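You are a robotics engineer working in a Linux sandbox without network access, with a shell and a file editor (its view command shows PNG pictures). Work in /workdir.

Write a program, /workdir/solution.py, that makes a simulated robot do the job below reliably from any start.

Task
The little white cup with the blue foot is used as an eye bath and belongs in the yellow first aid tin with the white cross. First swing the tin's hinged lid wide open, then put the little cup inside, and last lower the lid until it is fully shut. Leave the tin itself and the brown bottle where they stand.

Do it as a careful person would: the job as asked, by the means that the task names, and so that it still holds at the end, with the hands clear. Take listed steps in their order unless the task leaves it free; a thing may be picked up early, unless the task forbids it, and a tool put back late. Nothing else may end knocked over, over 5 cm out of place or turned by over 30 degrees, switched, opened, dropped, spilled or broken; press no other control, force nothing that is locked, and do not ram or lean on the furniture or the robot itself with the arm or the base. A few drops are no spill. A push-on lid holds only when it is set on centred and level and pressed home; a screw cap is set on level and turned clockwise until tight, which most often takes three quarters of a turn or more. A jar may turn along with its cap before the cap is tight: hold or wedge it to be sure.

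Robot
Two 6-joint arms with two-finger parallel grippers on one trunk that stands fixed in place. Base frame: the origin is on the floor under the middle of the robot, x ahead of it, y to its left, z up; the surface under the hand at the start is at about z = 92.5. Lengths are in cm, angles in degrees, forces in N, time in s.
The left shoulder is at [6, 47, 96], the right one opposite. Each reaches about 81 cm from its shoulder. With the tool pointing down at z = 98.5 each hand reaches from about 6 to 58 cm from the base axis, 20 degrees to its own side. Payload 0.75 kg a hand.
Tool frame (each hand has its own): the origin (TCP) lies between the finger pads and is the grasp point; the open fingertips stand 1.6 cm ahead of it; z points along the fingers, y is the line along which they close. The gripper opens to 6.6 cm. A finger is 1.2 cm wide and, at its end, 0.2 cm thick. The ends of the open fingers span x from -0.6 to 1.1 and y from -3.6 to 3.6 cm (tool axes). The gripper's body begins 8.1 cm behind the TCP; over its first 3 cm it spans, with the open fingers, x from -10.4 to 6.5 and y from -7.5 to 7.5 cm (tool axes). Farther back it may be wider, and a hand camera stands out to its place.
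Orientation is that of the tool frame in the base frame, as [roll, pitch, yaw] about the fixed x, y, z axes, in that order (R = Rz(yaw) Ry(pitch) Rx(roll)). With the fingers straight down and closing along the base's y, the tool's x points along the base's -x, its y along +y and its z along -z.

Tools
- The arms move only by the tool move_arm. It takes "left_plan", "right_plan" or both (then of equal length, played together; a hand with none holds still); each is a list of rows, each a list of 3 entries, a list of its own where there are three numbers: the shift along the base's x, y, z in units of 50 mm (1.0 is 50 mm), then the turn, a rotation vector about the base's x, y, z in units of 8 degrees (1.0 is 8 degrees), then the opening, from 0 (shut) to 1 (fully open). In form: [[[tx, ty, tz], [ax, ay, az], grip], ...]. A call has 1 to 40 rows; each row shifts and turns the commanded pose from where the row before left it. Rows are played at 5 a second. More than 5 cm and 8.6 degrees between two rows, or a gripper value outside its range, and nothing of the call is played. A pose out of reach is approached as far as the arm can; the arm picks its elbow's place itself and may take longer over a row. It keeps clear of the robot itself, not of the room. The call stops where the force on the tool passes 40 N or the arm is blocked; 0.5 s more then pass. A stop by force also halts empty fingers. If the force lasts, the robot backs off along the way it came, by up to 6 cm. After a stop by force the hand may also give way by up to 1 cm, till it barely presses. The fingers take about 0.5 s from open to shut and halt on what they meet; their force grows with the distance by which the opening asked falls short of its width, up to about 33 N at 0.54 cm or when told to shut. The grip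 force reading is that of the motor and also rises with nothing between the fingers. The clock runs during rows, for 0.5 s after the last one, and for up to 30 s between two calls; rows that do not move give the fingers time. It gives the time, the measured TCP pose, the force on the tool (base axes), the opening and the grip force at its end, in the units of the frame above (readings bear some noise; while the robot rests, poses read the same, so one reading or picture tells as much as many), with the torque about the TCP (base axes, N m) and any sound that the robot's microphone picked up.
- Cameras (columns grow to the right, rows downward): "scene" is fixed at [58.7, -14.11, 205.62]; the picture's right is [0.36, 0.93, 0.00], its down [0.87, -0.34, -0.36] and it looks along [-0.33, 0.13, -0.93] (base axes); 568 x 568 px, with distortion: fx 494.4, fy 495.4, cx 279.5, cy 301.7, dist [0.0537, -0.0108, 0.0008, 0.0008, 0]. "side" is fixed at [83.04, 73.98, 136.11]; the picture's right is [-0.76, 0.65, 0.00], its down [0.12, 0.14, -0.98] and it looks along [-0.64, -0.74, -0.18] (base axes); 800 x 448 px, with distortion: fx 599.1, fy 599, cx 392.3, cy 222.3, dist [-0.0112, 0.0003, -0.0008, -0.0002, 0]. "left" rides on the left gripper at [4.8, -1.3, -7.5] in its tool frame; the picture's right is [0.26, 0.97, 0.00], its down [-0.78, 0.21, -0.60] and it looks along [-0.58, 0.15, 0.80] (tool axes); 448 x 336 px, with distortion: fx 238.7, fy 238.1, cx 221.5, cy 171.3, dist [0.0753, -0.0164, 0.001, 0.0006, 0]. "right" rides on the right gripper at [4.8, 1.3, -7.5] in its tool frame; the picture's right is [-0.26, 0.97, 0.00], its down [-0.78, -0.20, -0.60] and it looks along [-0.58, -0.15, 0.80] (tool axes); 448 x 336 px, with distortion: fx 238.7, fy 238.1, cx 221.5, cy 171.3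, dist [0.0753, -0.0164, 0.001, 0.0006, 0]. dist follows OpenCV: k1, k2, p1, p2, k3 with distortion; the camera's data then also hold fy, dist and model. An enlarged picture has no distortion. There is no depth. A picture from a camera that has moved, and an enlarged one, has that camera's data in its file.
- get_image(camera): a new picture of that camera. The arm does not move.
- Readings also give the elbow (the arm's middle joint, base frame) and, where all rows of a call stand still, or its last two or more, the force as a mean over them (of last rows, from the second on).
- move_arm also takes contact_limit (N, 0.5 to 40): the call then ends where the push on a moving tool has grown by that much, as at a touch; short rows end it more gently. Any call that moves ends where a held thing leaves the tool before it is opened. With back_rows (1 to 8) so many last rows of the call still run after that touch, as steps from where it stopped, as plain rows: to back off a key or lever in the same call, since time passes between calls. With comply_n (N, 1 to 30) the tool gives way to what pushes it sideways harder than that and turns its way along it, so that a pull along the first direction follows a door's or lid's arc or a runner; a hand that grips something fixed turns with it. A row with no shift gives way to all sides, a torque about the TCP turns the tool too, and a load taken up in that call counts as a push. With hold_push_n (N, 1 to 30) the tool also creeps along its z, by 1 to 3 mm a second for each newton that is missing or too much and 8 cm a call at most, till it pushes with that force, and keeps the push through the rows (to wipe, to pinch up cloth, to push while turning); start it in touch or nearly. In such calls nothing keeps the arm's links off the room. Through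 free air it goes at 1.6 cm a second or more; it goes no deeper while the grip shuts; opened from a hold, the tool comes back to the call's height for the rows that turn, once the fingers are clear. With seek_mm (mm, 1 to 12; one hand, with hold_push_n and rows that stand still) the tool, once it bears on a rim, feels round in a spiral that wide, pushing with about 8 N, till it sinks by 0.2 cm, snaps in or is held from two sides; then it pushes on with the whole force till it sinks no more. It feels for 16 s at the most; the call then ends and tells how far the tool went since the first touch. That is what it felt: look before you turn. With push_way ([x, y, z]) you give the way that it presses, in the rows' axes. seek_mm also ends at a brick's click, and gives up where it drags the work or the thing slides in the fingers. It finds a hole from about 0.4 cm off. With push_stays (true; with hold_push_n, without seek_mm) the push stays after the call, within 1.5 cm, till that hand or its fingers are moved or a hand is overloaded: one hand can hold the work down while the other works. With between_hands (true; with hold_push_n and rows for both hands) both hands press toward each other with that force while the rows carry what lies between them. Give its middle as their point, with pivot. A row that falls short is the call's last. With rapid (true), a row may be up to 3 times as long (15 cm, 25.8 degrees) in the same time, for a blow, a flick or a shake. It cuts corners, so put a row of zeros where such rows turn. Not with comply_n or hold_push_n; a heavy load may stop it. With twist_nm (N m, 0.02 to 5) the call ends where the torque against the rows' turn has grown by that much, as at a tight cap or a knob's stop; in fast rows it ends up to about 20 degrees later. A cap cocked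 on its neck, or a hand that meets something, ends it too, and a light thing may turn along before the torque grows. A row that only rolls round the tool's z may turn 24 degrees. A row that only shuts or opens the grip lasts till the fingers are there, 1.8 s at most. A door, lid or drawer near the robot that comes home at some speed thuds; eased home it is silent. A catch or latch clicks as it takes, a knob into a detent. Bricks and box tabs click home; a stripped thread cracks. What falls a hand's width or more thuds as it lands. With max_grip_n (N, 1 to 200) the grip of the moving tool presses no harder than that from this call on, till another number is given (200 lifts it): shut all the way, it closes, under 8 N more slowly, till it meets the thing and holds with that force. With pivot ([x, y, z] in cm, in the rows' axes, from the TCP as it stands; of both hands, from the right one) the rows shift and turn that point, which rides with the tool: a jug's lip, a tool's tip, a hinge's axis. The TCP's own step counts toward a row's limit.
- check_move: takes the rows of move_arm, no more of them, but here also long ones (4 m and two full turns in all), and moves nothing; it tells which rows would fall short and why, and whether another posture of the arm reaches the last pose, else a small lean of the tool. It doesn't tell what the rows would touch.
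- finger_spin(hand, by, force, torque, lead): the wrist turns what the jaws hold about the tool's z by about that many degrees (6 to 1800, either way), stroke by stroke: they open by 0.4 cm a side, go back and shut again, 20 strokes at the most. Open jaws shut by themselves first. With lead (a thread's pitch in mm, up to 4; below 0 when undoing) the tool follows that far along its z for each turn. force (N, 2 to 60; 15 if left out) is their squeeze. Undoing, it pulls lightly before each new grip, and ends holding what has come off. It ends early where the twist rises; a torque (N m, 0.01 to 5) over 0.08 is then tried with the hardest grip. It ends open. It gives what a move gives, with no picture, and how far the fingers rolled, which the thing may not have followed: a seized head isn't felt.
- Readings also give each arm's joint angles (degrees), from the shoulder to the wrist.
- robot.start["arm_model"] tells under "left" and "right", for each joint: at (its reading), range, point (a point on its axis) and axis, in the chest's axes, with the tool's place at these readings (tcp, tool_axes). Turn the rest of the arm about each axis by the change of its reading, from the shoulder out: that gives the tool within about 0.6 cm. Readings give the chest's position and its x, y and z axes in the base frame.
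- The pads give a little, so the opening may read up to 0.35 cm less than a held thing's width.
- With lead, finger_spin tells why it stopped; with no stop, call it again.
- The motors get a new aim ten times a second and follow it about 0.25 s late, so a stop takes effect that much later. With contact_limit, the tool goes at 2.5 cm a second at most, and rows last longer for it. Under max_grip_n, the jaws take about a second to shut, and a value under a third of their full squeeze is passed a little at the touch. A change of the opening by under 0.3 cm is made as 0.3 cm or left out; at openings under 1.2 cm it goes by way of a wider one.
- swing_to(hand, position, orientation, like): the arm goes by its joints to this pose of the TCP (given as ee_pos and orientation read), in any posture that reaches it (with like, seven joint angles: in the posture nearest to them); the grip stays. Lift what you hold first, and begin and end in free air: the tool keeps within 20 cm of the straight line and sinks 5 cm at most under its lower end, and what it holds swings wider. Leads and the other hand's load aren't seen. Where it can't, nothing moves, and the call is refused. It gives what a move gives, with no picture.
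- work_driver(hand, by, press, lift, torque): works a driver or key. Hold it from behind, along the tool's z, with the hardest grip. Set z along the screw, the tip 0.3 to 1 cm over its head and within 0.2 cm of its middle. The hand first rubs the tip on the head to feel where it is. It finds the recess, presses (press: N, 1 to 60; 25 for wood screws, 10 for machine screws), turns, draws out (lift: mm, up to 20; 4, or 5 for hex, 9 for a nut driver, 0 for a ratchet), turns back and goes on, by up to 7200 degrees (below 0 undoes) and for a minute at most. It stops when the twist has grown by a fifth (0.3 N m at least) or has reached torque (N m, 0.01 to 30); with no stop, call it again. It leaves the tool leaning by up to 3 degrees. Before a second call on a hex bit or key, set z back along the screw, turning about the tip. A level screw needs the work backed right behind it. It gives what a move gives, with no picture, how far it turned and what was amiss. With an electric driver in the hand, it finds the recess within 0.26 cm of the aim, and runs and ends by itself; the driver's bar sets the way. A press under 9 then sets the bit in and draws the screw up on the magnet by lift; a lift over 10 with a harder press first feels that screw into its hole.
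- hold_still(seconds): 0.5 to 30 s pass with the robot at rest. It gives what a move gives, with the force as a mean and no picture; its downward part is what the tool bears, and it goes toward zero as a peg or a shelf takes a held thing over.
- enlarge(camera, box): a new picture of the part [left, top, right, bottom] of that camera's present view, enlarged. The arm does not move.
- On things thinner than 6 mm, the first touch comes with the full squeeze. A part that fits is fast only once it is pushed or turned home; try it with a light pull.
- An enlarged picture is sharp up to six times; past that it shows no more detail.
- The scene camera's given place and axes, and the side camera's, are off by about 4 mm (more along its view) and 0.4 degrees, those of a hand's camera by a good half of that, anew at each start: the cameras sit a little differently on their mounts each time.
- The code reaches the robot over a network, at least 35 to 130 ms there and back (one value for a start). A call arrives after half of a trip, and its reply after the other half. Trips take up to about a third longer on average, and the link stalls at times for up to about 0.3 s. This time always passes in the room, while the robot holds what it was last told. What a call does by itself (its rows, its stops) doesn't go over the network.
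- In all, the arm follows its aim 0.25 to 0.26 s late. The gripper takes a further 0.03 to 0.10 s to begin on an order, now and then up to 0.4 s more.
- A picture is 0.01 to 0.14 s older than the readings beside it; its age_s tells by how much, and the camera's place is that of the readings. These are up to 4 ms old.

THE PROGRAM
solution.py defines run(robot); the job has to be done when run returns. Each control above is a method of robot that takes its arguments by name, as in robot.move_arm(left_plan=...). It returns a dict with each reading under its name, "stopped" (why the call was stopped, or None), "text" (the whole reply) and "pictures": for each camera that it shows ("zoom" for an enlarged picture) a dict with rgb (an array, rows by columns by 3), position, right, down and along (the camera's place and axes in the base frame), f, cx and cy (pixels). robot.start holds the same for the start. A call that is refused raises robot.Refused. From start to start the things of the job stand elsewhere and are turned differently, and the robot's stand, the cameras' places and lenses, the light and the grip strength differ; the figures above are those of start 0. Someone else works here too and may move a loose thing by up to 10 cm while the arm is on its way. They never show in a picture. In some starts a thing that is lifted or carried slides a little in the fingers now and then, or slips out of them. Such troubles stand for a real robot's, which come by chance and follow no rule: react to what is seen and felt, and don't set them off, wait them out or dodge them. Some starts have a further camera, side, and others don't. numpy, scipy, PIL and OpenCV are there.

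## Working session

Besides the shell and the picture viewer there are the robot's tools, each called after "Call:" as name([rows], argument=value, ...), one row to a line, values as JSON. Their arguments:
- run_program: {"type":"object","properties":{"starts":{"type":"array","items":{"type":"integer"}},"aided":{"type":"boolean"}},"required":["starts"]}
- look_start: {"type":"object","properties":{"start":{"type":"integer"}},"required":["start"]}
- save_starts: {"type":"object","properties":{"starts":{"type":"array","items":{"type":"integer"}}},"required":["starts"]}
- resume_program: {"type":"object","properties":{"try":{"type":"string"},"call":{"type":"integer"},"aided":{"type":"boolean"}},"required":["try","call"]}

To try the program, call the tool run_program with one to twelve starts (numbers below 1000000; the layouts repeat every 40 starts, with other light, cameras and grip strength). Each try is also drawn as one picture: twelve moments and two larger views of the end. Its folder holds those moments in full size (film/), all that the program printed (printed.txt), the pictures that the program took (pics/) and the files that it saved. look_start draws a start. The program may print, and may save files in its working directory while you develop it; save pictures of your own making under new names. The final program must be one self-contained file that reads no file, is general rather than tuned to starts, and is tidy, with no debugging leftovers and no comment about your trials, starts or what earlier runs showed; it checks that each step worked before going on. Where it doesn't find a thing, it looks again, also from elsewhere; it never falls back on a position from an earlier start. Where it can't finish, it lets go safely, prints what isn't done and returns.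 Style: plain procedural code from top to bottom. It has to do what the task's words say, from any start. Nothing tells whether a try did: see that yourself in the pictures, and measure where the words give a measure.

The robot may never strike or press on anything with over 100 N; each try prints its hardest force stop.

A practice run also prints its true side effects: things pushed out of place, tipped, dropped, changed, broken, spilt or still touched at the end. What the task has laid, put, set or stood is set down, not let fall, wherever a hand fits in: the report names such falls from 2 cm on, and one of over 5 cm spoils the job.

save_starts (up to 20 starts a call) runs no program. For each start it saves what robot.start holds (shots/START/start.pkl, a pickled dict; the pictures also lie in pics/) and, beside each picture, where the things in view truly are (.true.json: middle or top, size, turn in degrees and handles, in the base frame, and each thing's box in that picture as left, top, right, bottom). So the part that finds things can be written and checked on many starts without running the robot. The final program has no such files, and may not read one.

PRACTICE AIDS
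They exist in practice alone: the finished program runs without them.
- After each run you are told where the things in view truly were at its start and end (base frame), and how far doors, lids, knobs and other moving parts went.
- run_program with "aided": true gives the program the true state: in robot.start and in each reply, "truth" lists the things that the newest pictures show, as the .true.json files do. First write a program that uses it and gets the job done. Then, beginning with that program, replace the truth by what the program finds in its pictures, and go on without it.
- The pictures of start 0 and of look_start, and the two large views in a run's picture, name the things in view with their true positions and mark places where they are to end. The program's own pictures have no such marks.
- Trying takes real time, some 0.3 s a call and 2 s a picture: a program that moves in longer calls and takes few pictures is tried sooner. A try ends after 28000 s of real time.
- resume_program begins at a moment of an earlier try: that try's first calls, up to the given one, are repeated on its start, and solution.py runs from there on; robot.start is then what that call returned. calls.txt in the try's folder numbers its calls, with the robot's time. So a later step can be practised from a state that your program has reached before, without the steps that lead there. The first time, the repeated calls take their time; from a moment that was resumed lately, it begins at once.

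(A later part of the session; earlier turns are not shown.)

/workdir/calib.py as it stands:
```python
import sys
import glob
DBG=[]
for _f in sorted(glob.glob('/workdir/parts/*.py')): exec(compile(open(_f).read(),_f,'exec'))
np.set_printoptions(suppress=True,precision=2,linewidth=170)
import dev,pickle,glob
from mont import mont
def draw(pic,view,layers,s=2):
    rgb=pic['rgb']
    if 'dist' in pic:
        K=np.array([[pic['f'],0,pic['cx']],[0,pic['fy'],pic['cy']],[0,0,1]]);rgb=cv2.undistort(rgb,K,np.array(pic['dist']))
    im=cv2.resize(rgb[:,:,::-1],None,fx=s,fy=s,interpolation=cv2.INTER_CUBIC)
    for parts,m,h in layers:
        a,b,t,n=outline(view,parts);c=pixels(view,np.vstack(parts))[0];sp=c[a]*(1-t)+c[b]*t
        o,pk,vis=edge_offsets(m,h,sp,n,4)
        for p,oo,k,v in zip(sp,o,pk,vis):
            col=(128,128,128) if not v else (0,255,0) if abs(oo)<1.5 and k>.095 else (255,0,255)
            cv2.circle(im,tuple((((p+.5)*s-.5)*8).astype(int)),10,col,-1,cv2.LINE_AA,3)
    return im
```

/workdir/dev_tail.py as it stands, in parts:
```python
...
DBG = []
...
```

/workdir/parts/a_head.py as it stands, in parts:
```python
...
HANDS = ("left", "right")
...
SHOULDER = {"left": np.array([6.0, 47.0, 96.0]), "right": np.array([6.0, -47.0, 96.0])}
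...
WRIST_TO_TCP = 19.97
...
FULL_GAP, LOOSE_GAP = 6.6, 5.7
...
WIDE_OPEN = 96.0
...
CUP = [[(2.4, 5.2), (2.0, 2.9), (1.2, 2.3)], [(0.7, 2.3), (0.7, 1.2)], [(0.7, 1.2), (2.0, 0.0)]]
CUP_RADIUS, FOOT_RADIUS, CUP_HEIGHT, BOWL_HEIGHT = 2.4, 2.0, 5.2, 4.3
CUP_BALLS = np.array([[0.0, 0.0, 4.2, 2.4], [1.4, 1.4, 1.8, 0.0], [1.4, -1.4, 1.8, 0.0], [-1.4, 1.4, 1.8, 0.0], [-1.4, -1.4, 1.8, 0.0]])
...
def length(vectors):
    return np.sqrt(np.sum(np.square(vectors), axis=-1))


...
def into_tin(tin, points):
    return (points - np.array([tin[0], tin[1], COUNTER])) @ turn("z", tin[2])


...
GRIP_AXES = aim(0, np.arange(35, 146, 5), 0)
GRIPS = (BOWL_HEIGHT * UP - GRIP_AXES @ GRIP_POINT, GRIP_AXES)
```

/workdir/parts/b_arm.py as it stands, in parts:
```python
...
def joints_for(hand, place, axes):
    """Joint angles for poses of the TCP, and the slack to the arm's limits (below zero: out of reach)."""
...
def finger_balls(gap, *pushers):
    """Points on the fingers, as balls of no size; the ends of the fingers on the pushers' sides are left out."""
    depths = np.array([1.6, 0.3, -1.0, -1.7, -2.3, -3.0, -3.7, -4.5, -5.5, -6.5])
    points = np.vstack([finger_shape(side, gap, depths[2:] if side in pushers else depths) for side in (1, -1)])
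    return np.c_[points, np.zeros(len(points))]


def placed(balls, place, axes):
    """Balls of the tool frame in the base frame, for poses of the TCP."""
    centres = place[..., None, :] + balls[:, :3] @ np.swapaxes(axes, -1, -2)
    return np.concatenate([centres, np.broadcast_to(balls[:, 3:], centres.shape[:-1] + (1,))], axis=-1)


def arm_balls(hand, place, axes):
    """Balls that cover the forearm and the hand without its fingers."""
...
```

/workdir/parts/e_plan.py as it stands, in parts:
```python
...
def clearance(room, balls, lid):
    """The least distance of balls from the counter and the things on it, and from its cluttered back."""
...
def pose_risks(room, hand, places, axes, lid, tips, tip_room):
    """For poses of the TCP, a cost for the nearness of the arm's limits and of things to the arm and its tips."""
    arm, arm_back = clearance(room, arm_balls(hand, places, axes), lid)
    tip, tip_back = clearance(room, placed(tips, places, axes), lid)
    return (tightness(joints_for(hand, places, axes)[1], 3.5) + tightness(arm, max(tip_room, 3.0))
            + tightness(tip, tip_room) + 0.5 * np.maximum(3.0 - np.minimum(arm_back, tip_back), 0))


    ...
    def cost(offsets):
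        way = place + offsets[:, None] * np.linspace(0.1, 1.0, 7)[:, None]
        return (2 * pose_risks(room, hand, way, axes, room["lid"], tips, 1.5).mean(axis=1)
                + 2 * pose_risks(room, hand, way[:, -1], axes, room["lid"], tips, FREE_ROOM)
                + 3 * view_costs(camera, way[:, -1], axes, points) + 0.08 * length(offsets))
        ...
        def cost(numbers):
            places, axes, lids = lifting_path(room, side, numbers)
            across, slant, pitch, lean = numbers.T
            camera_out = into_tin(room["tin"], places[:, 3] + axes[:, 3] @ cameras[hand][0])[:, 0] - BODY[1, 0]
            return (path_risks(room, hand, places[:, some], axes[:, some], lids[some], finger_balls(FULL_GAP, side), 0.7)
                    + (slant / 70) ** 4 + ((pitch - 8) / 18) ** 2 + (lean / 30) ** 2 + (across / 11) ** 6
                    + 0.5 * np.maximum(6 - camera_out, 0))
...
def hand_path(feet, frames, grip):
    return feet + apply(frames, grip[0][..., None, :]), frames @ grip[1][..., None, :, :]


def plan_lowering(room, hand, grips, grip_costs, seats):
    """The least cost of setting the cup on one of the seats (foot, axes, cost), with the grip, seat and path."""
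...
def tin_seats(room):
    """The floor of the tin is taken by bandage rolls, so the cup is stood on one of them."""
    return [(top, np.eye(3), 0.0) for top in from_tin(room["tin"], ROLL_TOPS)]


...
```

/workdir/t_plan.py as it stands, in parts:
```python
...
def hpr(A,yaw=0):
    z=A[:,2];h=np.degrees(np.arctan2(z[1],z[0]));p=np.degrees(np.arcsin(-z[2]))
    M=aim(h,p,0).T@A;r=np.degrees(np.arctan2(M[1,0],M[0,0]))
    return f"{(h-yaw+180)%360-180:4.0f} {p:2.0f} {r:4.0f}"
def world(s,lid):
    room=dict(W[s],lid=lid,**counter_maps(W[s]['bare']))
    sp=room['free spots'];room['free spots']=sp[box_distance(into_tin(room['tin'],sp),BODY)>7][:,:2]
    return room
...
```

```bash
cd /workdir; export OMP_NUM_THREADS=1; tail -n 16 /tmp/o.txt; (python3 t_plan.py c $(seq 0 19) > /tmp/c1.txt 2>&1 &); python3 t_plan.py c $(seq 20 39) > /tmp/c2.txt 2>&1; sleep 15; cat /tmp/c1.txt /tmp/c2.txt
```

```text
22 tin [ 44.  -8. -54.] | open r 1 [ -5.  -41.8   1.6 -12.8] slack 3.5 arm 3.4 tip 0.7 back 14.5 c=0.4 2s 
23 tin [60. 22. 13.] | open l -1 [10.1 92.9  1.3  9.6] slack 1.2 arm 6.2 tip 0.5 back -2.4 c=7.9 1s 
24 tin [  53.   24. -173.] | open l -1 [ 0.6 -0.2  8.  -0. ] slack 7.3 arm 6.4 tip 1.2 back 13.5 c=0.0 2s 
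25 tin [40.  2. 64.] | open l 1 [ 1.5  4.3  8.  -0.1] slack 3.7 arm 6.6 tip 1.2 back 17.4 c=0.0 2s 
26 tin [  47.   13. -112.] | open l -1 [ -4.9 -35.8   5.4   4.1] slack 3.3 arm 2.8 tip 0.8 back 33.5 c=0.7 1s 
27 tin [  39.    7. -156.] | open l -1 [-0.5 -2.7  8.  -0. ] slack 3.6 arm 6.2 tip 1.2 back 16.8 c=0.0 3s 
28 tin [ 36.   9. 176.] | open l -1 [0.6 0.3 8.  0. ] slack 8.7 arm 6.4 tip 1.2 back 16.5 c=0.0 3s 
29 tin [ 60.   8. 135.] | open l 1 [  5.6 -15.4  -0.3   2.4] slack 2.8 arm 4.9 tip 1.3 back 4.6 c=0.5 2s 
30 tin [48. -0. 58.] | open l 1 [ 7.6 26.7  4.3  1.3] slack 9.1 arm 5.3 tip 1.1 back 3.0 c=0.2 1s 
31 tin [  53.   13. -100.] | open l 1 [ -6.8 -50.2  -3.7 -15.1] slack 2.8 arm 3.0 tip 0.6 back 26.8 c=1.2 1s 
32 tin [ 50.   4. 116.] | open l 1 [-0.3 -2.2  8.   0. ] slack 3.7 arm 6.6 tip 1.2 back 7.1 c=0.0 3s 
33 tin [ 54.   2. -32.] | open r 1 [-10.1 -62.8  -1.8 -11.1] slack 2.7 arm 2.3 tip 0.5 back 4.3 c=2.0 1s 
34 tin [ 50.   6. -92.] | open r -1 [ -7.8 -12.6   6.   -0. ] slack 3.0 arm 2.6 tip 1.3 back 14.7 c=0.3 3s 
35 tin [50.  4. 21.] | open l -1 [ 7.5 55.9 -4.3 13.7] slack 2.5 arm 3.3 tip 0.5 back 7.6 c=1.6 1s 
36 tin [ 38.  -8. 158.] | open r 1 [ 0.6  0.9  8.  -0. ] slack 3.8 arm 6.3 tip 1.2 back 16.8 c=0.0 3s 
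37 tin [52. 10. 89.] | open l 1 [1.1 3.1 8.  0. ] slack 3.5 arm 6.6 tip 1.2 back 14.5 c=0.0 2s 
 0 tin [34. 10. 17.] | cup [52. -8.] r  119 39 -180 0 [ 5.6 -0.2 -0.   0.1  0.4  2.9 -0.  -0.2] l=13.8 slack 0.3 arm 1.6 tip 0.1 back 22.9 c=14.7 9s 
 1 tin [  56.   13. -124.] | cup [49. -6.] l   22 57    4 0 [12.5  2.3  0.1 -0.1  0.7 -6.2 -0.6  0.4] l=4.0 slack 1.7 arm 2.1 tip 0.7 back 10.7 c=5.0 3s 
 2 tin [ 40.  14. -42.] | cup [ 34. -15.] r   77 48   -3 0 [ 8.  -1.8  0.2  0.1  1.1 -6.7 -0.1  0.4] l=5.2 slack 1.4 arm 1.9 tip 0.5 back 26.0 c=6.2 7s 
 3 tin [  38.   18. -151.] | cup [ 42. -11.] l   29 46   -0 1 [ 6.4 -0.   0.2  0.1  0.1  2.   0.1  0.1] l=1.6 slack 6.1 arm 1.9 tip 0.9 back 37.7 c=2.6 3s 
 4 tin [ 42.   6. -59.] | cup [ 37. -26.] r   73 63    1 0 [ 3.4  0.3  0.2  0.   0.7 -6.   0.   0.5] l=3.1 slack 1.2 arm 2.0 tip 0.6 back 19.6 c=3.2 4s 
 5 tin [43.  6. -7.] | cup [ 30. -31.] r  105 50   -0 0 [-5.5 -0.2 -0.4  0.   1.2 -7.9 -1.1  0.5] l=6.5 slack 1.0 arm 1.4 tip 0.4 back 15.0 c=8.2 4s 
 6 tin [56. 22. 33.] | cup [ 40. -11.] l  -96 57    0 2 [11.7  0.  -0.  -0.3  0.4 -1.8 -0.6  0. ] l=4.8 slack 1.0 arm 1.7 tip 0.5 back 1.3 c=5.3 4s 
 7 tin [ 41.   1. -84.] | cup [ 38. -27.] r   79 62  174 1 [-1.7  2.9 -0.1  0.   0.3  8.5 -0.5 -0.2] l=1.4 slack 2.2 arm 3.7 tip 0.8 back 28.9 c=1.6 3s 
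 8 tin [53.  3. -5.] | cup [ 37. -19.] l  -95 27    1 2 [-7.9  0.5  0.   0.   0.2 -3.1  1.4 -0.2] l=6.3 slack 0.6 arm 1.4 tip 0.2 back 13.6 c=9.7 8s 
 9 tin [ 52.   7. -71.] | cup [ 40. -16.] r   51 47   -0 0 [ 6.9 -0.1 -0.2 -0.   1.3 -7.1 -0.3 -0.8] l=6.0 slack 1.8 arm 2.5 tip 0.4 back 11.4 c=7.1 5s 
10 tin [ 40.   6. -50.] | cup [ 47. -13.] r   82 64    0 0 [ 3.5  0.2  0.2  0.1  0.8 -5.9 -0.2  0. ] l=3.0 slack 1.4 arm 1.9 tip 0.6 back 28.9 c=3.2 6s 
11 tin [ 43.  13. 112.] | cup [ 46. -14.] r   21 27   -2 2 [-8.4 -2.   0.1 -0.1  0.4 -7.5  0.6  0.7] l=6.8 slack 3.0 arm 1.5 tip 0.2 back 34.5 c=8.6 6s 
12 tin [  51.    0. -100.] | cup [ 58. -30.] r   63 49  174 1 [-4.   4.2 -0.   0.   1.   8.  -0.2 -0.3] l=4.5 slack 1.4 arm 2.9 tip 0.6 back 16.3 c=5.5 3s 
13 tin [40.  4. 35.] | cup [ 33. -15.] l -124 47    6 1 [ 6.9  4.2  0.1  0.1  0.6 -7.7 -1.3  1. ] l=4.0 slack 1.2 arm 1.4 tip 0.8 back 12.4 c=6.4 5s 
14 tin [59. 13. 27.] | cup [ 63. -11.] r   27 40   -0 RELAY [35.  6.] [-0.  -0.1  0.  -0.   0.   0.1 -0.1 -0. ] l=0.2 slack 6.5 arm 4.5 tip 3.3 back 36.4 c=13.6 4s 
15 tin [53. 26. 89.] | cup [40. -8.] l  -86 58    1 1 [ 3.4  0.5 -0.   0.   0.2 -4.8 -0.5  0.1] l=0.6 slack 2.7 arm 2.3 tip 1.3 back 9.9 c=1.1 3s 
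16 tin [ 34.  17. -22.] | cup [ 32. -14.] l  -82 35   -0 RELAY [55. 24.] [ 0.2 -0.1 -0.  -0.   0.  -0.1  0.1 -0. ] l=1.2 slack 8.0 arm 3.7 tip 3.3 back 7.1 c=5.7 9s 
17 tin [ 43.  -3. -18.] | cup [ 48. -32.] r  115 61    0 0 [ 6.   0.   0.1  0.1  0.8 -3.9 -0.7 -0.9] l=3.0 slack 1.5 arm 2.2 tip 0.6 back 11.3 c=3.5 6s 
18 tin [ 57.   7. -64.] | cup [ 61. -17.] r   -6 35    0 RELAY [ 40. -12.] [-0.1  0.1  0.   0.   0.   0.7  0.  -0.1] l=0.4 slack 10.8 arm 3.7 tip 3.3 back 31.4 c=14.9 7s 
19 tin [  47.   13. -179.] | cup [52. -9.] r   68 42    2 2 [ 7.4  1.7 -0.1 -0.1  1.3 -8.3 -0.7  0.5] l=7.8 slack 1.1 arm 1.6 tip 0.4 back 14.6 c=14.0 5s 
20 tin [ 41.  15. -94.] | cup [ 34. -24.] r   56 75    0 RELAY [40. -6.] [-0.   0.1  0.  -0.   0.  -0.3  0.  -0. ] l=0.4 slack 3.7 arm 8.0 tip 3.2 back 20.4 c=6.7 8s 
21 tin [  42.   -1. -143.] | cup [ 37. -27.] r   38 59    0 1 [-1.2  0.  -0.  -0.   0.3 -5.4 -0.2 -0.2] l=0.3 slack 3.1 arm 2.7 tip 1.2 back 17.3 c=0.6 3s 
22 tin [ 44.  -8. -54.] | cup [ 38. -35.] r   90 71  172 1 [-1.4  2.6 -0.2  0.1  0.2 11.5 -0.6 -0.6] l=1.2 slack 2.4 arm 3.1 tip 0.9 back 17.3 c=1.4 3s 
23 tin [60. 22. 13.] | cup [ 46. -10.] r   64 64  180 RELAY [50. -6.] [ 0.8  0.1  0.  -0.   0.   5.  -0.1 -0.2] l=0.9 slack 3.6 arm 7.2 tip 3.2 back 19.3 c=11.3 5s 
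24 tin [  53.   24. -173.] | cup [47.  2.] l    7 64  180 1 [-4.   0.   0.   0.   0.2  1.7 -0.1 -0. ] l=0.2 slack 3.6 arm 3.8 tip 1.3 back 10.4 c=0.6 3s 
25 tin [40.  2. 64.] | cup [ 36. -18.] l -116 43    0 1 [ 7.6  0.2 -0.1 -0.1  0.2 -7.1 -0.7  0.4] l=2.1 slack 1.6 arm 1.9 tip 0.8 back 32.0 c=9.2 6s 
26 tin [  47.   13. -112.] | cup [ 35. -27.] r   49 65    0 RELAY [40.  0.] [-0.4  0.1  0.   0.   0.1 -1.5 -0.1 -0.1] l=1.1 slack 3.8 arm 5.2 tip 3.2 back 35.3 c=7.6 5s 
27 tin [  39.    7. -156.] | cup [ 48. -20.] r   32 49    4 1 [-0.6  2.6  0.1 -0.   0.3 -7.4 -0.1 -0.3] l=1.8 slack 1.6 arm 2.5 tip 0.7 back 25.7 c=2.2 3s 
28 tin [ 36.   9. 176.] | cup [ 48. -15.] r   38 64  180 2 [-9.2  0.1 -0.2  0.4  0.8  7.  -0.1  0.1] l=4.1 slack 1.4 arm 2.8 tip 0.5 back 33.6 c=5.0 6s 
29 tin [ 60.   8. 135.] | cup [ 46. -14.] r   50 70    0 RELAY [45. -6.] [-0.3  0.1 -0.  -0.   0.  -2.  -0.2 -0.1] l=0.6 slack 3.5 arm 3.9 tip 3.2 back 9.1 c=6.9 7s 
30 tin [48. -0. 58.] | FAIL c('left', np.float64(3.870507497718517), array([  4.2,   2.4, -79.8,   6.4,  -3.1,  -0.1,  -0.3,   0.5, -15.7,  -0.7,   0.8])) c=86.5 4s 
31 tin [  53.   13. -100.] | cup [ 49. -23.] r   61 85    0 RELAY [35. -6.] [-0.1  0.  -0.   0.   0.  -1.7 -0.1 -0.1] l=0.3 slack 3.6 arm 6.8 tip 3.3 back 25.9 c=8.5 5s 
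32 tin [ 50.   4. 116.] | cup [ 62. -20.] r   26 31   -0 2 [ -9.4  -0.2   0.1   0.    0.5 -13.4   0.4   2.3] l=8.0 slack 5.6 arm 1.1 tip 0.2 back 19.5 c=12.4 6s 
33 tin [ 54.   2. -32.] | cup [ 51. -31.] r   80 47   -3 0 [  2.5  -2.4   0.1   0.1   1.2 -10.5   0.2   0.4] l=6.8 slack 1.3 arm 1.4 tip 0.4 back 7.7 c=7.7 3s 
34 tin [ 50.   6. -92.] | cup [ 45. -16.] r   76 44    5 0 [ 4.4  3.3  0.4 -0.2  1.2 -7.4  0.1  0. ] l=6.1 slack 1.0 arm 2.1 tip 0.5 back 27.2 c=7.6 4s 
35 tin [50.  4. 21.] | cup [ 32. -24.] r  159 90   35 RELAY [ 35. -12.] [-0.3  0.2  0.   0.   0.  -0.5 -0.  -0.1] l=0.5 slack 5.6 arm 3.2 tip 3.3 back 28.7 c=9.8 7s 
36 tin [ 38.  -8. 158.] | cup [ 43. -33.] r  -19 59    0 1 [-1.2  0.1 -0.  -0.   0.2 -6.  -0.4 -0.8] l=0.4 slack 2.8 arm 2.7 tip 1.1 back 29.1 c=0.7 3s 
37 tin [52. 10. 89.] | cup [ 39. -12.] l  -82 53 -177 1 [-8.3 -1.9 -0.  -0.1  0.4  8.2 -0.4  0.5] l=2.0 slack 2.2 arm 3.2 tip 0.7 back 19.5 c=3.0 3s 
38 tin [ 49.   2. 144.] | cup [ 47. -28.] r   16 57    0 2 [ 7.4  0.1 -0.  -0.   1.  -5.8 -0.1 -0.5] l=3.6 slack 1.4 arm 2.0 tip 0.6 back 15.1 c=4.2 5s 
39 tin [43. -0. 46.] | cup [ 38. -32.] r   34 33  180 RELAY [35. 18.] [ 6.7  0.1 -0.3 -0.   0.2  4.2 -0.4 -0.3] l=3.7 slack 1.1 arm 1.1 tip 2.4 back 34.7 c=11.5 6s 
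```

```bash
cd /workdir; python3 - <<'E'
import pickle
s=pickle.load(open('shots/0/start.pkl','rb'))
m=s['arm_model']
for h in m:
    print(h,m[h] if not isinstance(m[h],dict) else {k:v for k,v in m[h].items()})
print(s['text'][-600:])
lg=pickle.load(open('runs/010_start21/log.pkl','rb'))
print(lg['moves'][70][1]['text'])
E
cat lib0.py | head -60
```

```text
left {'at': [0.08, -19.24, 0.0, 90.8, -0.11, 108.87, 0.11], 'range': [[-175.0, 175.0], [-104.0, 70.0], [0.0, 0.0], [2.0, 178.0], [-175.0, 175.0], [-105.0, 126.0], [-175.0, 175.0]], 'point': [[6.0, 47.0, -4.8], [6.0, 47.0, 0.0], [6.0, 47.0, 0.0], [1.74, 47.01, 30.29], [20.71, 46.98, 36.61], [30.2, 46.97, 39.78], [30.12, 46.98, 29.3]], 'axis': [[0.0, 0.0, -1.0], [0.0014, 1.0, 0.0], [0.0, 0.0, 0.0], [0.0014, 1.0, 0.0], [-0.9487, 0.0013, -0.3163], [0.0008, 1.0, 0.0018], [0.0076, -0.0018, 1.0]], 'slides': [False, False, False, False, False, False, False], 'tcp': [30.06, 47.0, 19.8], 'tool_axes': [[-1.0, -0.0019, 0.0068], [-0.0019, 1.0, 0.0018], [-0.0068, 0.0018, -1.0]]}
right {'at': [0.08, -19.26, 0.0, 90.73, 0.09, 108.92, 0.14], 'range': [[-175.0, 175.0], [-104.0, 70.0], [0.0, 0.0], [2.0, 178.0], [-175.0, 175.0], [-105.0, 126.0], [-175.0, 175.0]], 'point': [[6.0, -47.0, -4.81], [6.0, -47.0, 0.0], [6.0, -47.0, 0.0], [1.73, -47.01, 30.29], [20.69, -46.98, 36.64], [30.17, -46.96, 39.82], [30.1, -46.95, 29.35]], 'axis': [[0.0, 0.0, 1.0], [-0.0015, 1.0, 0.0], [0.0, 0.0, 0.0], [-0.0015, 1.0, 0.0], [0.9481, 0.0014, 0.3178], [-0.002, 1.0, 0.0016], [-0.0067, 0.0016, -1.0]], 'slides': [False, False, False, False, False, False, False], 'tcp': [30.04, -46.93, 19.85], 'tool_axes': [[-1.0, 0.0013, 0.0059], [0.0013, 1.0, 0.0015], [-0.0059, 0.0016, -1.0]]}
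t_force: [-0.4, -0.4, -0.1]
left_wrist_torque: [-0.03, 0.02, 0.0]
left_gripper_width: 6.61
left_grip_force: 0.2
left_joint angles: [0.1, -19.2, 0.0, 90.8, -0.1, 108.9, 0.1]
left_elbow: [1.71, 46.99, 126.3]
right_ee_pos: [30.06, -46.93, 115.86]
right_orientation: [179.9, -0.3, 179.9]
right_force: [-0.4, 0.5, -0.3]
right_wrist_torque: [-0.02, -0.04, 0.03]
right_gripper_width: 6.61
right_grip_force: 0.0
right_joint angles: [0.1, -19.3, 0.0, 90.7, 0.1, 108.9, 0.1]
right_elbow: [1.69, -46.99, 126.29]
chest position: [-0.02, 0.01, 96.0]
chest axes: [[1.0, 0.0, 0.0], [0.0, 1.0, 0.0], [0.0, 0.0, 1.0]]
time: 87.1
left_ee_pos: [30.0, 47.07, 115.76]
left_orientation: [-179.9, -0.7, -180.0]
left_force: [0.2, -0.6, -0.8]
left_wrist_torque: [0.0, -0.04, 0.03]
left_gripper_width: 6.59
left_grip_force: 0.0
left_joint angles: [-0.2, -19.2, 0.0, 90.8, 0.1, 109.1, -0.2]
left_elbow: [1.81, 47.0, 126.3]
right_ee_pos: [41.99, -1.8, 114.05]
right_orientation: [-179.9, 44.8, -140.0]
right_force: [-4.5, -5.5, -7.6]
right_wrist_torque: [-0.31, 0.34, -0.09]
right_gripper_width: 4.24
right_grip_force: 31.3
right_joint angles: [55.2, 17.3, 0.0, 62.5, -12.8, 57.3, 17.9]
right_elbow: [14.31, -35.0, 122.91]
right joints allow a turn about the tool's z of: [150.0, -190.0]
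chest position: [0.01, 0.0, 95.99]
chest axes: [[1.0, 0.0, 0.0], [0.0, 1.0, 0.0], [0.0, 0.0, 1.0]]
import numpy as np, pickle
from scipy.spatial.transform import Rotation as Rot
SH={'left':np.array([6.,47,96]),'right':np.array([6.,-47,96])}
T0=np.array([[0,0,1],[0,1,0],[-1,0,0.]])
def rot(ax,a): return Rot.from_euler(ax,a,degrees=True).as_matrix()
def fk(h,q):
    A=rot('z',q[0]);e=SH[h]+A@rot('y',q[1])@[5.955,0,30]
    F=A@rot('y',q[1]+q[2]-90);w=e+30*F[:,0]
    R=F@rot('x',q[3])@rot('y',q[4])@rot('x',q[5])@T0
    return w+19.97*R[:,2],R
def joints(r,h):
    q=np.array(r[h+'_joint angles'])[[0,1,3,4,5,6]]
    return q*[-1,1,1,-1,1,-1] if h=='left' else q
def ik(h,p,R,flip=1):
    w=p-19.97*R[:,2]-SH[h];L1=np.hypot(5.955,30);L2=30;d=np.linalg.norm(w)
    if d>L1+L2: return None
    q1=np.degrees(np.arctan2(w[1],w[0]));el=np.degrees(np.arcsin(w[2]/d))
    a=np.degrees(np.arccos((L1*L1+d*d-L2*L2)/(2*L1*d)));b=np.degrees(np.arccos((L2*L2+d*d-L1*L1)/(2*L2*d)))
    q2=90-el-a-np.degrees(np.arctan2(5.955,30));q3=b-el-q2+90
    M=(rot('z',q1)@rot('y',q2+q3-90)).T@R@T0.T
    q5=flip*np.degrees(np.arccos(np.clip(M[0,0],-1,1)))
    q4=np.degrees(np.arctan2(flip*M[1,0],-flip*M[2,0]));q6=np.degrees(np.arctan2(flip*M[0,1],flip*M[0,2]))
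    return np.array([q1,q2,q3,q4,q5,q6])
def pose(r,h): return np.array(r[h+'_ee_pos']),rot('xyz',r[h+'_orientation'])
def aim(az,pitch,roll): return rot('z',az)@rot('y',pitch)@rot('x',roll)@T0
class Arm:
    def __init__(s,robot,h):
        s.robot=robot;s.h=h;s.p,s.R=pose(robot.start,h);s.g=1;s.r=robot.start
    def go(s,way,step=3.,turn=7.,g=None,hold=0,**kw):
        rows=[]
        if g is not None:s.g=g
        for p,R in way:
            p=np.array(p,float);d=p-s.p;rv=Rot.from_matrix(R@s.R.T).as_rotvec(degrees=True)
            n=int(max(1,np.ceil(np.linalg.norm(d)/step),np.ceil(np.linalg.norm(rv)/turn)))
            rows+=[[(d/n/5).tolist(),(rv/n/8).tolist(),s.g]]*n;s.p,s.R=p,R
        rows+=[[[0,0,0],[0,0,0],s.g]]*hold
        for i in range(0,len(rows),40):
            s.r=s.robot.move_arm(**{s.h+'_plan':rows[i:i+40]},**kw)
            if s.r['stopped']: print('STOP',s.r['stopped'])
        p,R=pose(s.r,s.h)
        print('t',s.r['time'],'cmd',s.p.round(2),'err',(p-s.p).round(2),Rot.from_matrix(R@s.R.T).as_rotvec(degrees=True).round(1),'q',joints(s.r,s.h),'F',s.r[s.h+'_force'],'w',s.r[s.h+'_gripper_width'],list(s.r.get('pictures',{})), [l for l in s.r['text'].split('\n') if 'sound' in l or 'heard' in l])
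        return s.r
def project(p,X):
    d=np.asarray(X,float)-p['position']; z=d@p['along']
    return np.array([p['cx']+p['f']*(d@p['right'])/z,p['cy']+p['f']*(d@p['down'])/z]),z
def zoom(robot,cam,X,rad):
    p=robot.start['pictures'][cam];(u,v),z=project(p,X);r=rad*p['f']/z;h,w=p['rgb'].shape[:2]
    return robot.enlarge(camera=cam,box=[int(max(0,u-r)),int(max(0,v-r)),int(min(w,u+r)),int(min(h,v+r))])
```

```bash
cd /workdir; cat > t_put.py <<'E'
from t_plan import *
for s in map(int,sys.argv[1:]):
  room=world(s,WIDE_OPEN)
  for h in HANDS:
    l,g,seat,path=plan_lowering(room,h,GRIPS,np.zeros(len(GRIP_AXES)),tin_seats(room));n=calib.DBG[-1][2]
    if l>30: continue
    P,A=hand_path(*path,[x[g] for x in GRIPS]);q,sl=joints_for(h,P,A)
    span=length(P-WRIST_TO_TCP*A[...,2]-SHOULDER[h])
    r=dict(room,cup=None);ab=arm_balls(h,P,A)[-1];c=clearance(r,ab[:,None],96)[0];k=c.argmin()
    tb=placed(finger_balls(LOOSE_GAP),P,A)[-1];ct=clearance(r,tb[:,None],96)[0];kt=ct.argmin()
    print(s,room['tin'].round(),h,f"l={l:.1f}",hpr(A[-1],room['tin'][2]+180),'seat',int(n[1]),'z',n[7].round(1),'span',span[[0,-1]],'q',q[-1].round(),f'arm {c[k]:.1f}',into_tin(room['tin'],ab[k,:3]),f'tip {ct[kt]:.1f}',into_tin(room['tin'],tb[kt,:3]))
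E
export OMP_NUM_THREADS=1; python3 t_put.py 0 2 5 6 8 9 11 14 18 19 23 30 32 33 34 35
```

```text
0 [34. 10. 17.] left l=0.8   34 73 -172 seat 1 z 0.2 span [57.2 53.2] q [-45.  19.  68. -17.  91. -90.] arm 2.9 [-2.  -1.9 21.5] tip 1.0 [ 4.3 -3.  14.4]
0 [34. 10. 17.] right l=7.8  -89 21 -177 seat 0 z 0.1 span [51.5 50.3] q [40. 27. 79. 74. 64. 84.] arm 2.7 [ -6.3 -16.2  16.2] tip 0.3 [  4.7 -11.5  11.1]
2 [ 40.  14. -42.] left l=2.3    7 88  156 seat 1 z 0.2 span [58.1 56.4] q [-44.  27.  54.  -0. 102. -33.] arm 1.8 [-3.1  5.2 21. ] tip 0.7 [ 4.8 -3.1 14.7]
2 [ 40.  14. -42.] right l=5.5  -56 49   -0 seat 0 z 1.2 span [58.5 57.4] q [ 58.  34.  48.  18.  60. -28.] arm 2.2 [  3.6 -14.8  16.2] tip 0.5 [ -2.9 -11.6  14.5]
5 [43.  6. -7.] left l=5.9   63 52    1 seat 2 z 1.0 span [58.7 56.9] q [-29.  32.  51. -38.  99.  92.] arm 1.2 [-4.1 13.5 20.7] tip 0.5 [ 5.2  6.7 14.5]
5 [43.  6. -7.] right l=7.8  -68 49   -4 seat 0 z 1.1 span [58.3 57.4] q [ 40.  34.  48.  37.  79. -69.] arm 1.4 [ -4.2 -14.   20.2] tip 0.3 [ 5.  -7.1 14.1]
6 [56. 22. 33.] left l=4.8   49 57   -0 seat 2 z 0.8 span [58.2 55.3] q [-11.  26.  59. -33.  92.  85.] arm 2.1 [-3.1 13.6 20.9] tip 0.5 [-2.7 11.8 14.5]
8 [53.  3. -5.] left l=7.0   90 31 -180 seat 2 z 0.7 span [57.9 55.9] q [-20.  36.  57. -59.  75. -95.] arm 1.8 [-6.3 15.3 17.7] tip 0.3 [ 5.2 12.3 12.5]
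8 [53.  3. -5.] right l=9.2  -91 30  179 seat 0 z 0.8 span [58.2 54.3] q [ 29.  32.  64.  58.  57. 102.] arm 1.0 [  1.1 -21.8   9.9] tip 0.2 [ -5.1 -11.5  12.3]
9 [ 52.   7. -71.] left l=6.5  -90 28   -0 seat 0 z 0.2 span [59.1 55.9] q [-65.  37.  57.  62.  83. -91.] arm 1.4 [ -6.4 -14.9  17.5] tip 0.2 [  5.1 -11.5  12.5]
9 [ 52.   7. -71.] right l=7.5  -61 45   -2 seat 0 z 1.1 span [54.5 57.6] q [54. 36. 47. -5. 53.  5.] arm 2.0 [ -3.5 -14.3  20.2] tip 0.4 [ -3.3 -11.4  14.1]
11 [ 43.  13. 112.] left l=0.3    0 59   -0 seat 1 z 0.2 span [52.8 48.7] q [-37.  10.  84. -18.  60.  36.] arm 2.7 [-2.3  1.  26.6] tip 1.2 [ 4.7 -5.5 15.2]
11 [ 43.  13. 112.] right l=8.2   90 33   -0 seat 2 z 0.3 span [57.4 55.9] q [ 75.  35.  57. -52.  58.  69.] arm 0.9 [-6.4 14.4 18.1] tip 0.2 [ 5.1 11.5 12.7]
14 [59. 13. 27.] left l=9.1   67 54 -176 seat 2 z 1.1 span [59.  57.4] q [ -19.   33.   49.  -34.   83. -109.] arm 0.8 [-4.5 13.5 20.3] tip 0.3 [-3.4 12.1 14.3]
18 [ 57.   7. -64.] left l=19.1  -97 22    1 seat 0 z 0.1 span [59.6 58.7] q [-63.  48.  40.  68.  83. -84.] arm 1.3 [ -7.  -14.8  16.8] tip 0.0 [ -5.5 -11.9  12.2]
18 [ 57.   7. -64.] right l=12.9  -44 38 -180 seat 0 z 0.9 span [57. 57.] q [ 42.  37.  51.  32.  48. 139.] arm 1.8 [  6.2 -11.4  17. ] tip 0.1 [ 5.6 -5.8 12.8]
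19 [  47.   13. -179.] left l=0.2   -1 67  179 seat 1 z 0.1 span [56.4 54.7] q [-46.  24.  62.  17.  78. 131.] arm 3.5 [-1.4 -1.4 21.4] tip 1.3 [ 4.   5.2 14.8]
19 [  47.   13. -179.] right l=12.5   91 34 -179 seat 2 z 0.7 span [59.4 57.5] q [ 39.  40.  48.  49.  61. 117.] arm 1.7 [-6.4 15.2 18. ] tip 0.1 [-4.8 11.7 12.5]
23 [60. 22. 13.] left l=8.0   90 32 -179 seat 2 z 0.3 span [57.8 51.7] q [  0.  26.  74. -59.  74. -87.] arm 1.8 [-6.4 15.3 17.4] tip 0.2 [ 5.1 12.2 12.2]
30 [48. -0. 58.] left l=3.1   45 64   -2 seat 2 z 0.8 span [58.3 56.5] q [-46.  28.  54. -13.  76.  30.] arm 1.8 [-3.4  4.5 27.1] tip 0.6 [-2.1 11.2 14.3]
32 [ 50.   4. 116.] left l=0.8    1 55    0 seat 1 z 0.3 span [57.6 56.5] q [-41.  31.  53. -14.  64.  25.] arm 2.6 [ 8.9  1.4 16. ] tip 1.0 [ 4.7  5.5 15. ]
32 [ 50.   4. 116.] right l=9.9   74 39   10 seat 2 z 0.7 span [58.6 54.2] q [ 64.  28.  64. -46.  62.  79.] arm 2.5 [ 4.2 15.9 14.3] tip 0.2 [-2.5 11.6 13.1]
33 [ 54.   2. -32.] right l=8.8  -71 51   -4 seat 0 z 1.2 span [59.2 57.7] q [ 36.  35.  47.  26.  69. -48.] arm 1.1 [ -4.5 -14.   20.6] tip 0.4 [ -3.5 -11.6  14.4]
34 [ 50.   6. -92.] left l=7.5  -68 48    1 seat 0 z 1.2 span [58.3 56.9] q [-62.  33.  51.  42.  89. -79.] arm 1.6 [ -4.3 -14.4  20.7] tip 0.4 [ 4.9 -8.  14. ]
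34 [ 50.   6. -92.] right l=6.9    3 40    4 seat 0 z 0.9 span [58.3 58.7] q [ 45.  42.  40.  37.  64. -47.] arm 2.2 [ 9.1 -7.7 14.4] tip 0.4 [  3.3 -11.4  14.2]
35 [50.  4. 21.] left l=5.0   58 51    0 seat 2 z 1.1 span [58.5 56.5] q [-29.  31.  53. -37.  83.  72.] arm 2.0 [-3.4 14.  20.8] tip 0.5 [-3.  11.7 14.5]
```

```bash
cd /workdir; sed -i 's/^LONGEST_REACH = .*/LONGEST_REACH = 60.3/; s/^JOINT_HIGH = .*/JOINT_HIGH = np.array([150.0, 67.0, 165.0, 165.0, 122.0, 168.0])/; s/^JOINT_LOW = .*/JOINT_LOW = np.array([-150.0, -70.0, 8.0, -165.0, 16.0, -168.0])/; s/^GRIP_POINT = .*/GRIP_POINT = np.array([0.3, 0.0, 0.6])/; s/2.4, 2.0, 5.2, 4.3/2.4, 2.0, 5.2, 4.35/' parts/a_head.py; sed -i 's/axes)\[1\], 3.5)/axes)[1], 2.3)/' parts/e_plan.py; cat > t_de.py <<'E'
from t_plan import *
def mk(n0,pop,it,strat,rec,seed):
    def search(cost, bounds):
        tried = np.random.default_rng(seed).uniform(*np.transpose(bounds), (n0 * len(bounds), len(bounds)))
        best = differential_evolution(lambda numbers: cost(numbers.T), bounds, init=tried[np.argsort(cost(tried))[:pop]],strategy=strat,recombination=rec,
                                  maxiter=it * len(bounds), vectorized=True, updating="deferred", polish=False, seed=seed)
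        return best.fun, best.x
    return search
cases=[(5,'left'),(8,'left'),(9,'right'),(14,'left'),(18,'right'),(23,'left'),(33,'right'),(34,'right'),(2,'right')]
for cfg in [(250,50,6,'best1bin',.7),(500,80,8,'best1bin',.9),(500,80,8,'currenttobest1bin',.9),(500,80,10,'randtobest1bin',.9)][int(sys.argv[1])::2]:
  for seed in (0,1,2):
    calib.search=mk(*cfg,seed);t=time.time()
    print(cfg,np.array([plan_lowering(r:=world(s,96.),h,GRIPS,np.zeros(len(GRIP_AXES)),tin_seats(r))[0] for s,h in cases]),round((time.time()-t)/len(cases),1),flush=True)
E
export OMP_NUM_THREADS=1; python3 t_de.py 0 > /tmp/a.txt & python3 t_de.py 1; wait; cat /tmp/a.txt
```

```text
(500, 80, 8, 'best1bin', 0.9) [ 8.5  6.   9.1  5.1  8.6 11.9  5.5  4.6  4.8] 1.7
(500, 80, 8, 'best1bin', 0.9) [5.  6.7 5.5 5.1 7.9 7.3 6.6 5.  6. ] 1.5
(500, 80, 8, 'best1bin', 0.9) [6.1 5.5 9.  5.1 8.7 8.7 6.  4.7 4.3] 1.7
(500, 80, 10, 'randtobest1bin', 0.9) [ 5.   5.4 10.1  5.2  6.2  6.8  5.5  4.7  4.3] 1.9
(500, 80, 10, 'randtobest1bin', 0.9) [5.  8.7 5.  5.1 9.3 5.7 5.6 5.2 6.6] 1.8
(500, 80, 10, 'randtobest1bin', 0.9) [5.  5.7 5.3 8.4 6.7 9.1 5.5 5.2 4.4] 1.8
(250, 50, 6, 'best1bin', 0.7) [5.3 9.6 5.6 6.6 8.3 5.9 9.1 5.2 4.4] 0.8
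(250, 50, 6, 'best1bin', 0.7) [ 5.3 11.8  6.4  6.   7.4  7.9  8.1  6.4 10.3] 0.7
(250, 50, 6, 'best1bin', 0.7) [ 5.4  8.7 12.4  6.   6.9 10.3  9.5  5.3  5. ] 0.8
(500, 80, 8, 'currenttobest1bin', 0.9) [8.1 6.8 7.4 6.  9.1 8.6 8.2 6.9 4.3] 1.4
(500, 80, 8, 'currenttobest1bin', 0.9) [ 6.9 13.9  8.5  7.   8.3  8.9  8.   8.   5.3] 1.2
(500, 80, 8, 'currenttobest1bin', 0.9) [ 6.9  7.5  5.2  5.9  9.9 10.3  6.6  6.   5.1] 1.2
```

```bash
cd /workdir; cat > t_de.py <<'E'
from t_plan import *
def mk(n0,k0,it,batch,share,seed):
    def search(cost, bounds):
        random = np.random.default_rng(seed)
        low, high = np.array(bounds, float).T
        best = random.uniform(low, high, (n0 * len(low), len(low)))
        costs = cost(best)
        for kept in np.geomspace(k0, 3, it * len(low)).astype(int):
            order = np.argsort(costs)[:kept]
            shape = (batch // kept, kept, len(low))
            steps = random.normal(size=shape) * 10 ** random.uniform(-2.2, -0.5, shape) * (random.random(shape) < share)
            tried = np.clip(best[order] + steps * (high - low), low, high)
            tried_costs = np.vstack([costs[order], cost(tried.reshape(-1, len(low))).reshape(-1, kept)])
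            best, costs = np.vstack([best[None, order], tried])[tried_costs.argmin(axis=0), np.arange(kept)], tried_costs.min(axis=0)
        return costs.min(), best[costs.argmin()]
    return search
cases=[(5,'left'),(8,'left'),(9,'right'),(14,'left'),(18,'right'),(23,'left'),(33,'right'),(34,'right'),(2,'right')]
for cfg in [(300,60,5,240,.4),(300,100,4,400,.6),(300,40,6,240,.7),(300,150,6,300,.5)][int(sys.argv[1])::2]:
  for seed in (0,1,2):
    calib.search=mk(*cfg,seed);t=time.time()
    print(cfg,np.array([plan_lowering(r:=world(s,96.),h,GRIPS,np.zeros(len(GRIP_AXES)),tin_seats(r))[0] for s,h in cases]),round((time.time()-t)/len(cases),1),flush=True)
E
export OMP_NUM_THREADS=1; python3 t_de.py 0 > /tmp/a.txt & python3 t_de.py 1; wait; cat /tmp/a.txt
```

```text
(300, 100, 4, 400, 0.6) [5.2 6.4 5.3 5.7 6.6 6.3 5.7 4.9 4.4] 4.8
(300, 100, 4, 400, 0.6) [5.5 5.9 5.3 5.5 6.  6.1 5.8 5.  4.5] 4.4
(300, 100, 4, 400, 0.6) [5.7 6.6 6.7 5.6 6.1 6.  5.8 4.7 4.7] 4.4
(300, 150, 6, 300, 0.5) [5.1 6.7 5.  5.5 6.5 5.8 5.5 5.2 4.5] 4.8
(300, 150, 6, 300, 0.5) [5.2 6.3 5.1 5.5 6.  5.9 5.6 4.8 4.5] 5.2
(300, 150, 6, 300, 0.5) [5.8 6.  5.2 5.2 7.2 6.7 6.  4.9 4.5] 5.0
(300, 60, 5, 240, 0.4) [5.9 5.7 6.  5.2 7.  6.6 5.8 5.4 4.3] 3.6
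(300, 60, 5, 240, 0.4) [5.7 6.4 5.5 6.2 8.1 6.  6.1 5.8 4.7] 3.6
(300, 60, 5, 240, 0.4) [7.3 6.2 7.7 5.4 6.8 6.1 6.1 5.3 4.5] 2.8
(300, 40, 6, 240, 0.7) [5.3 6.9 6.1 6.2 8.3 5.7 5.7 5.  5.4] 3.3
(300, 40, 6, 240, 0.7) [5.  5.9 5.4 5.9 8.7 5.7 6.  5.5 4.5] 3.5
(300, 40, 6, 240, 0.7) [5.8 5.8 5.7 5.3 7.6 6.8 5.9 5.1 4.5] 3.5
```

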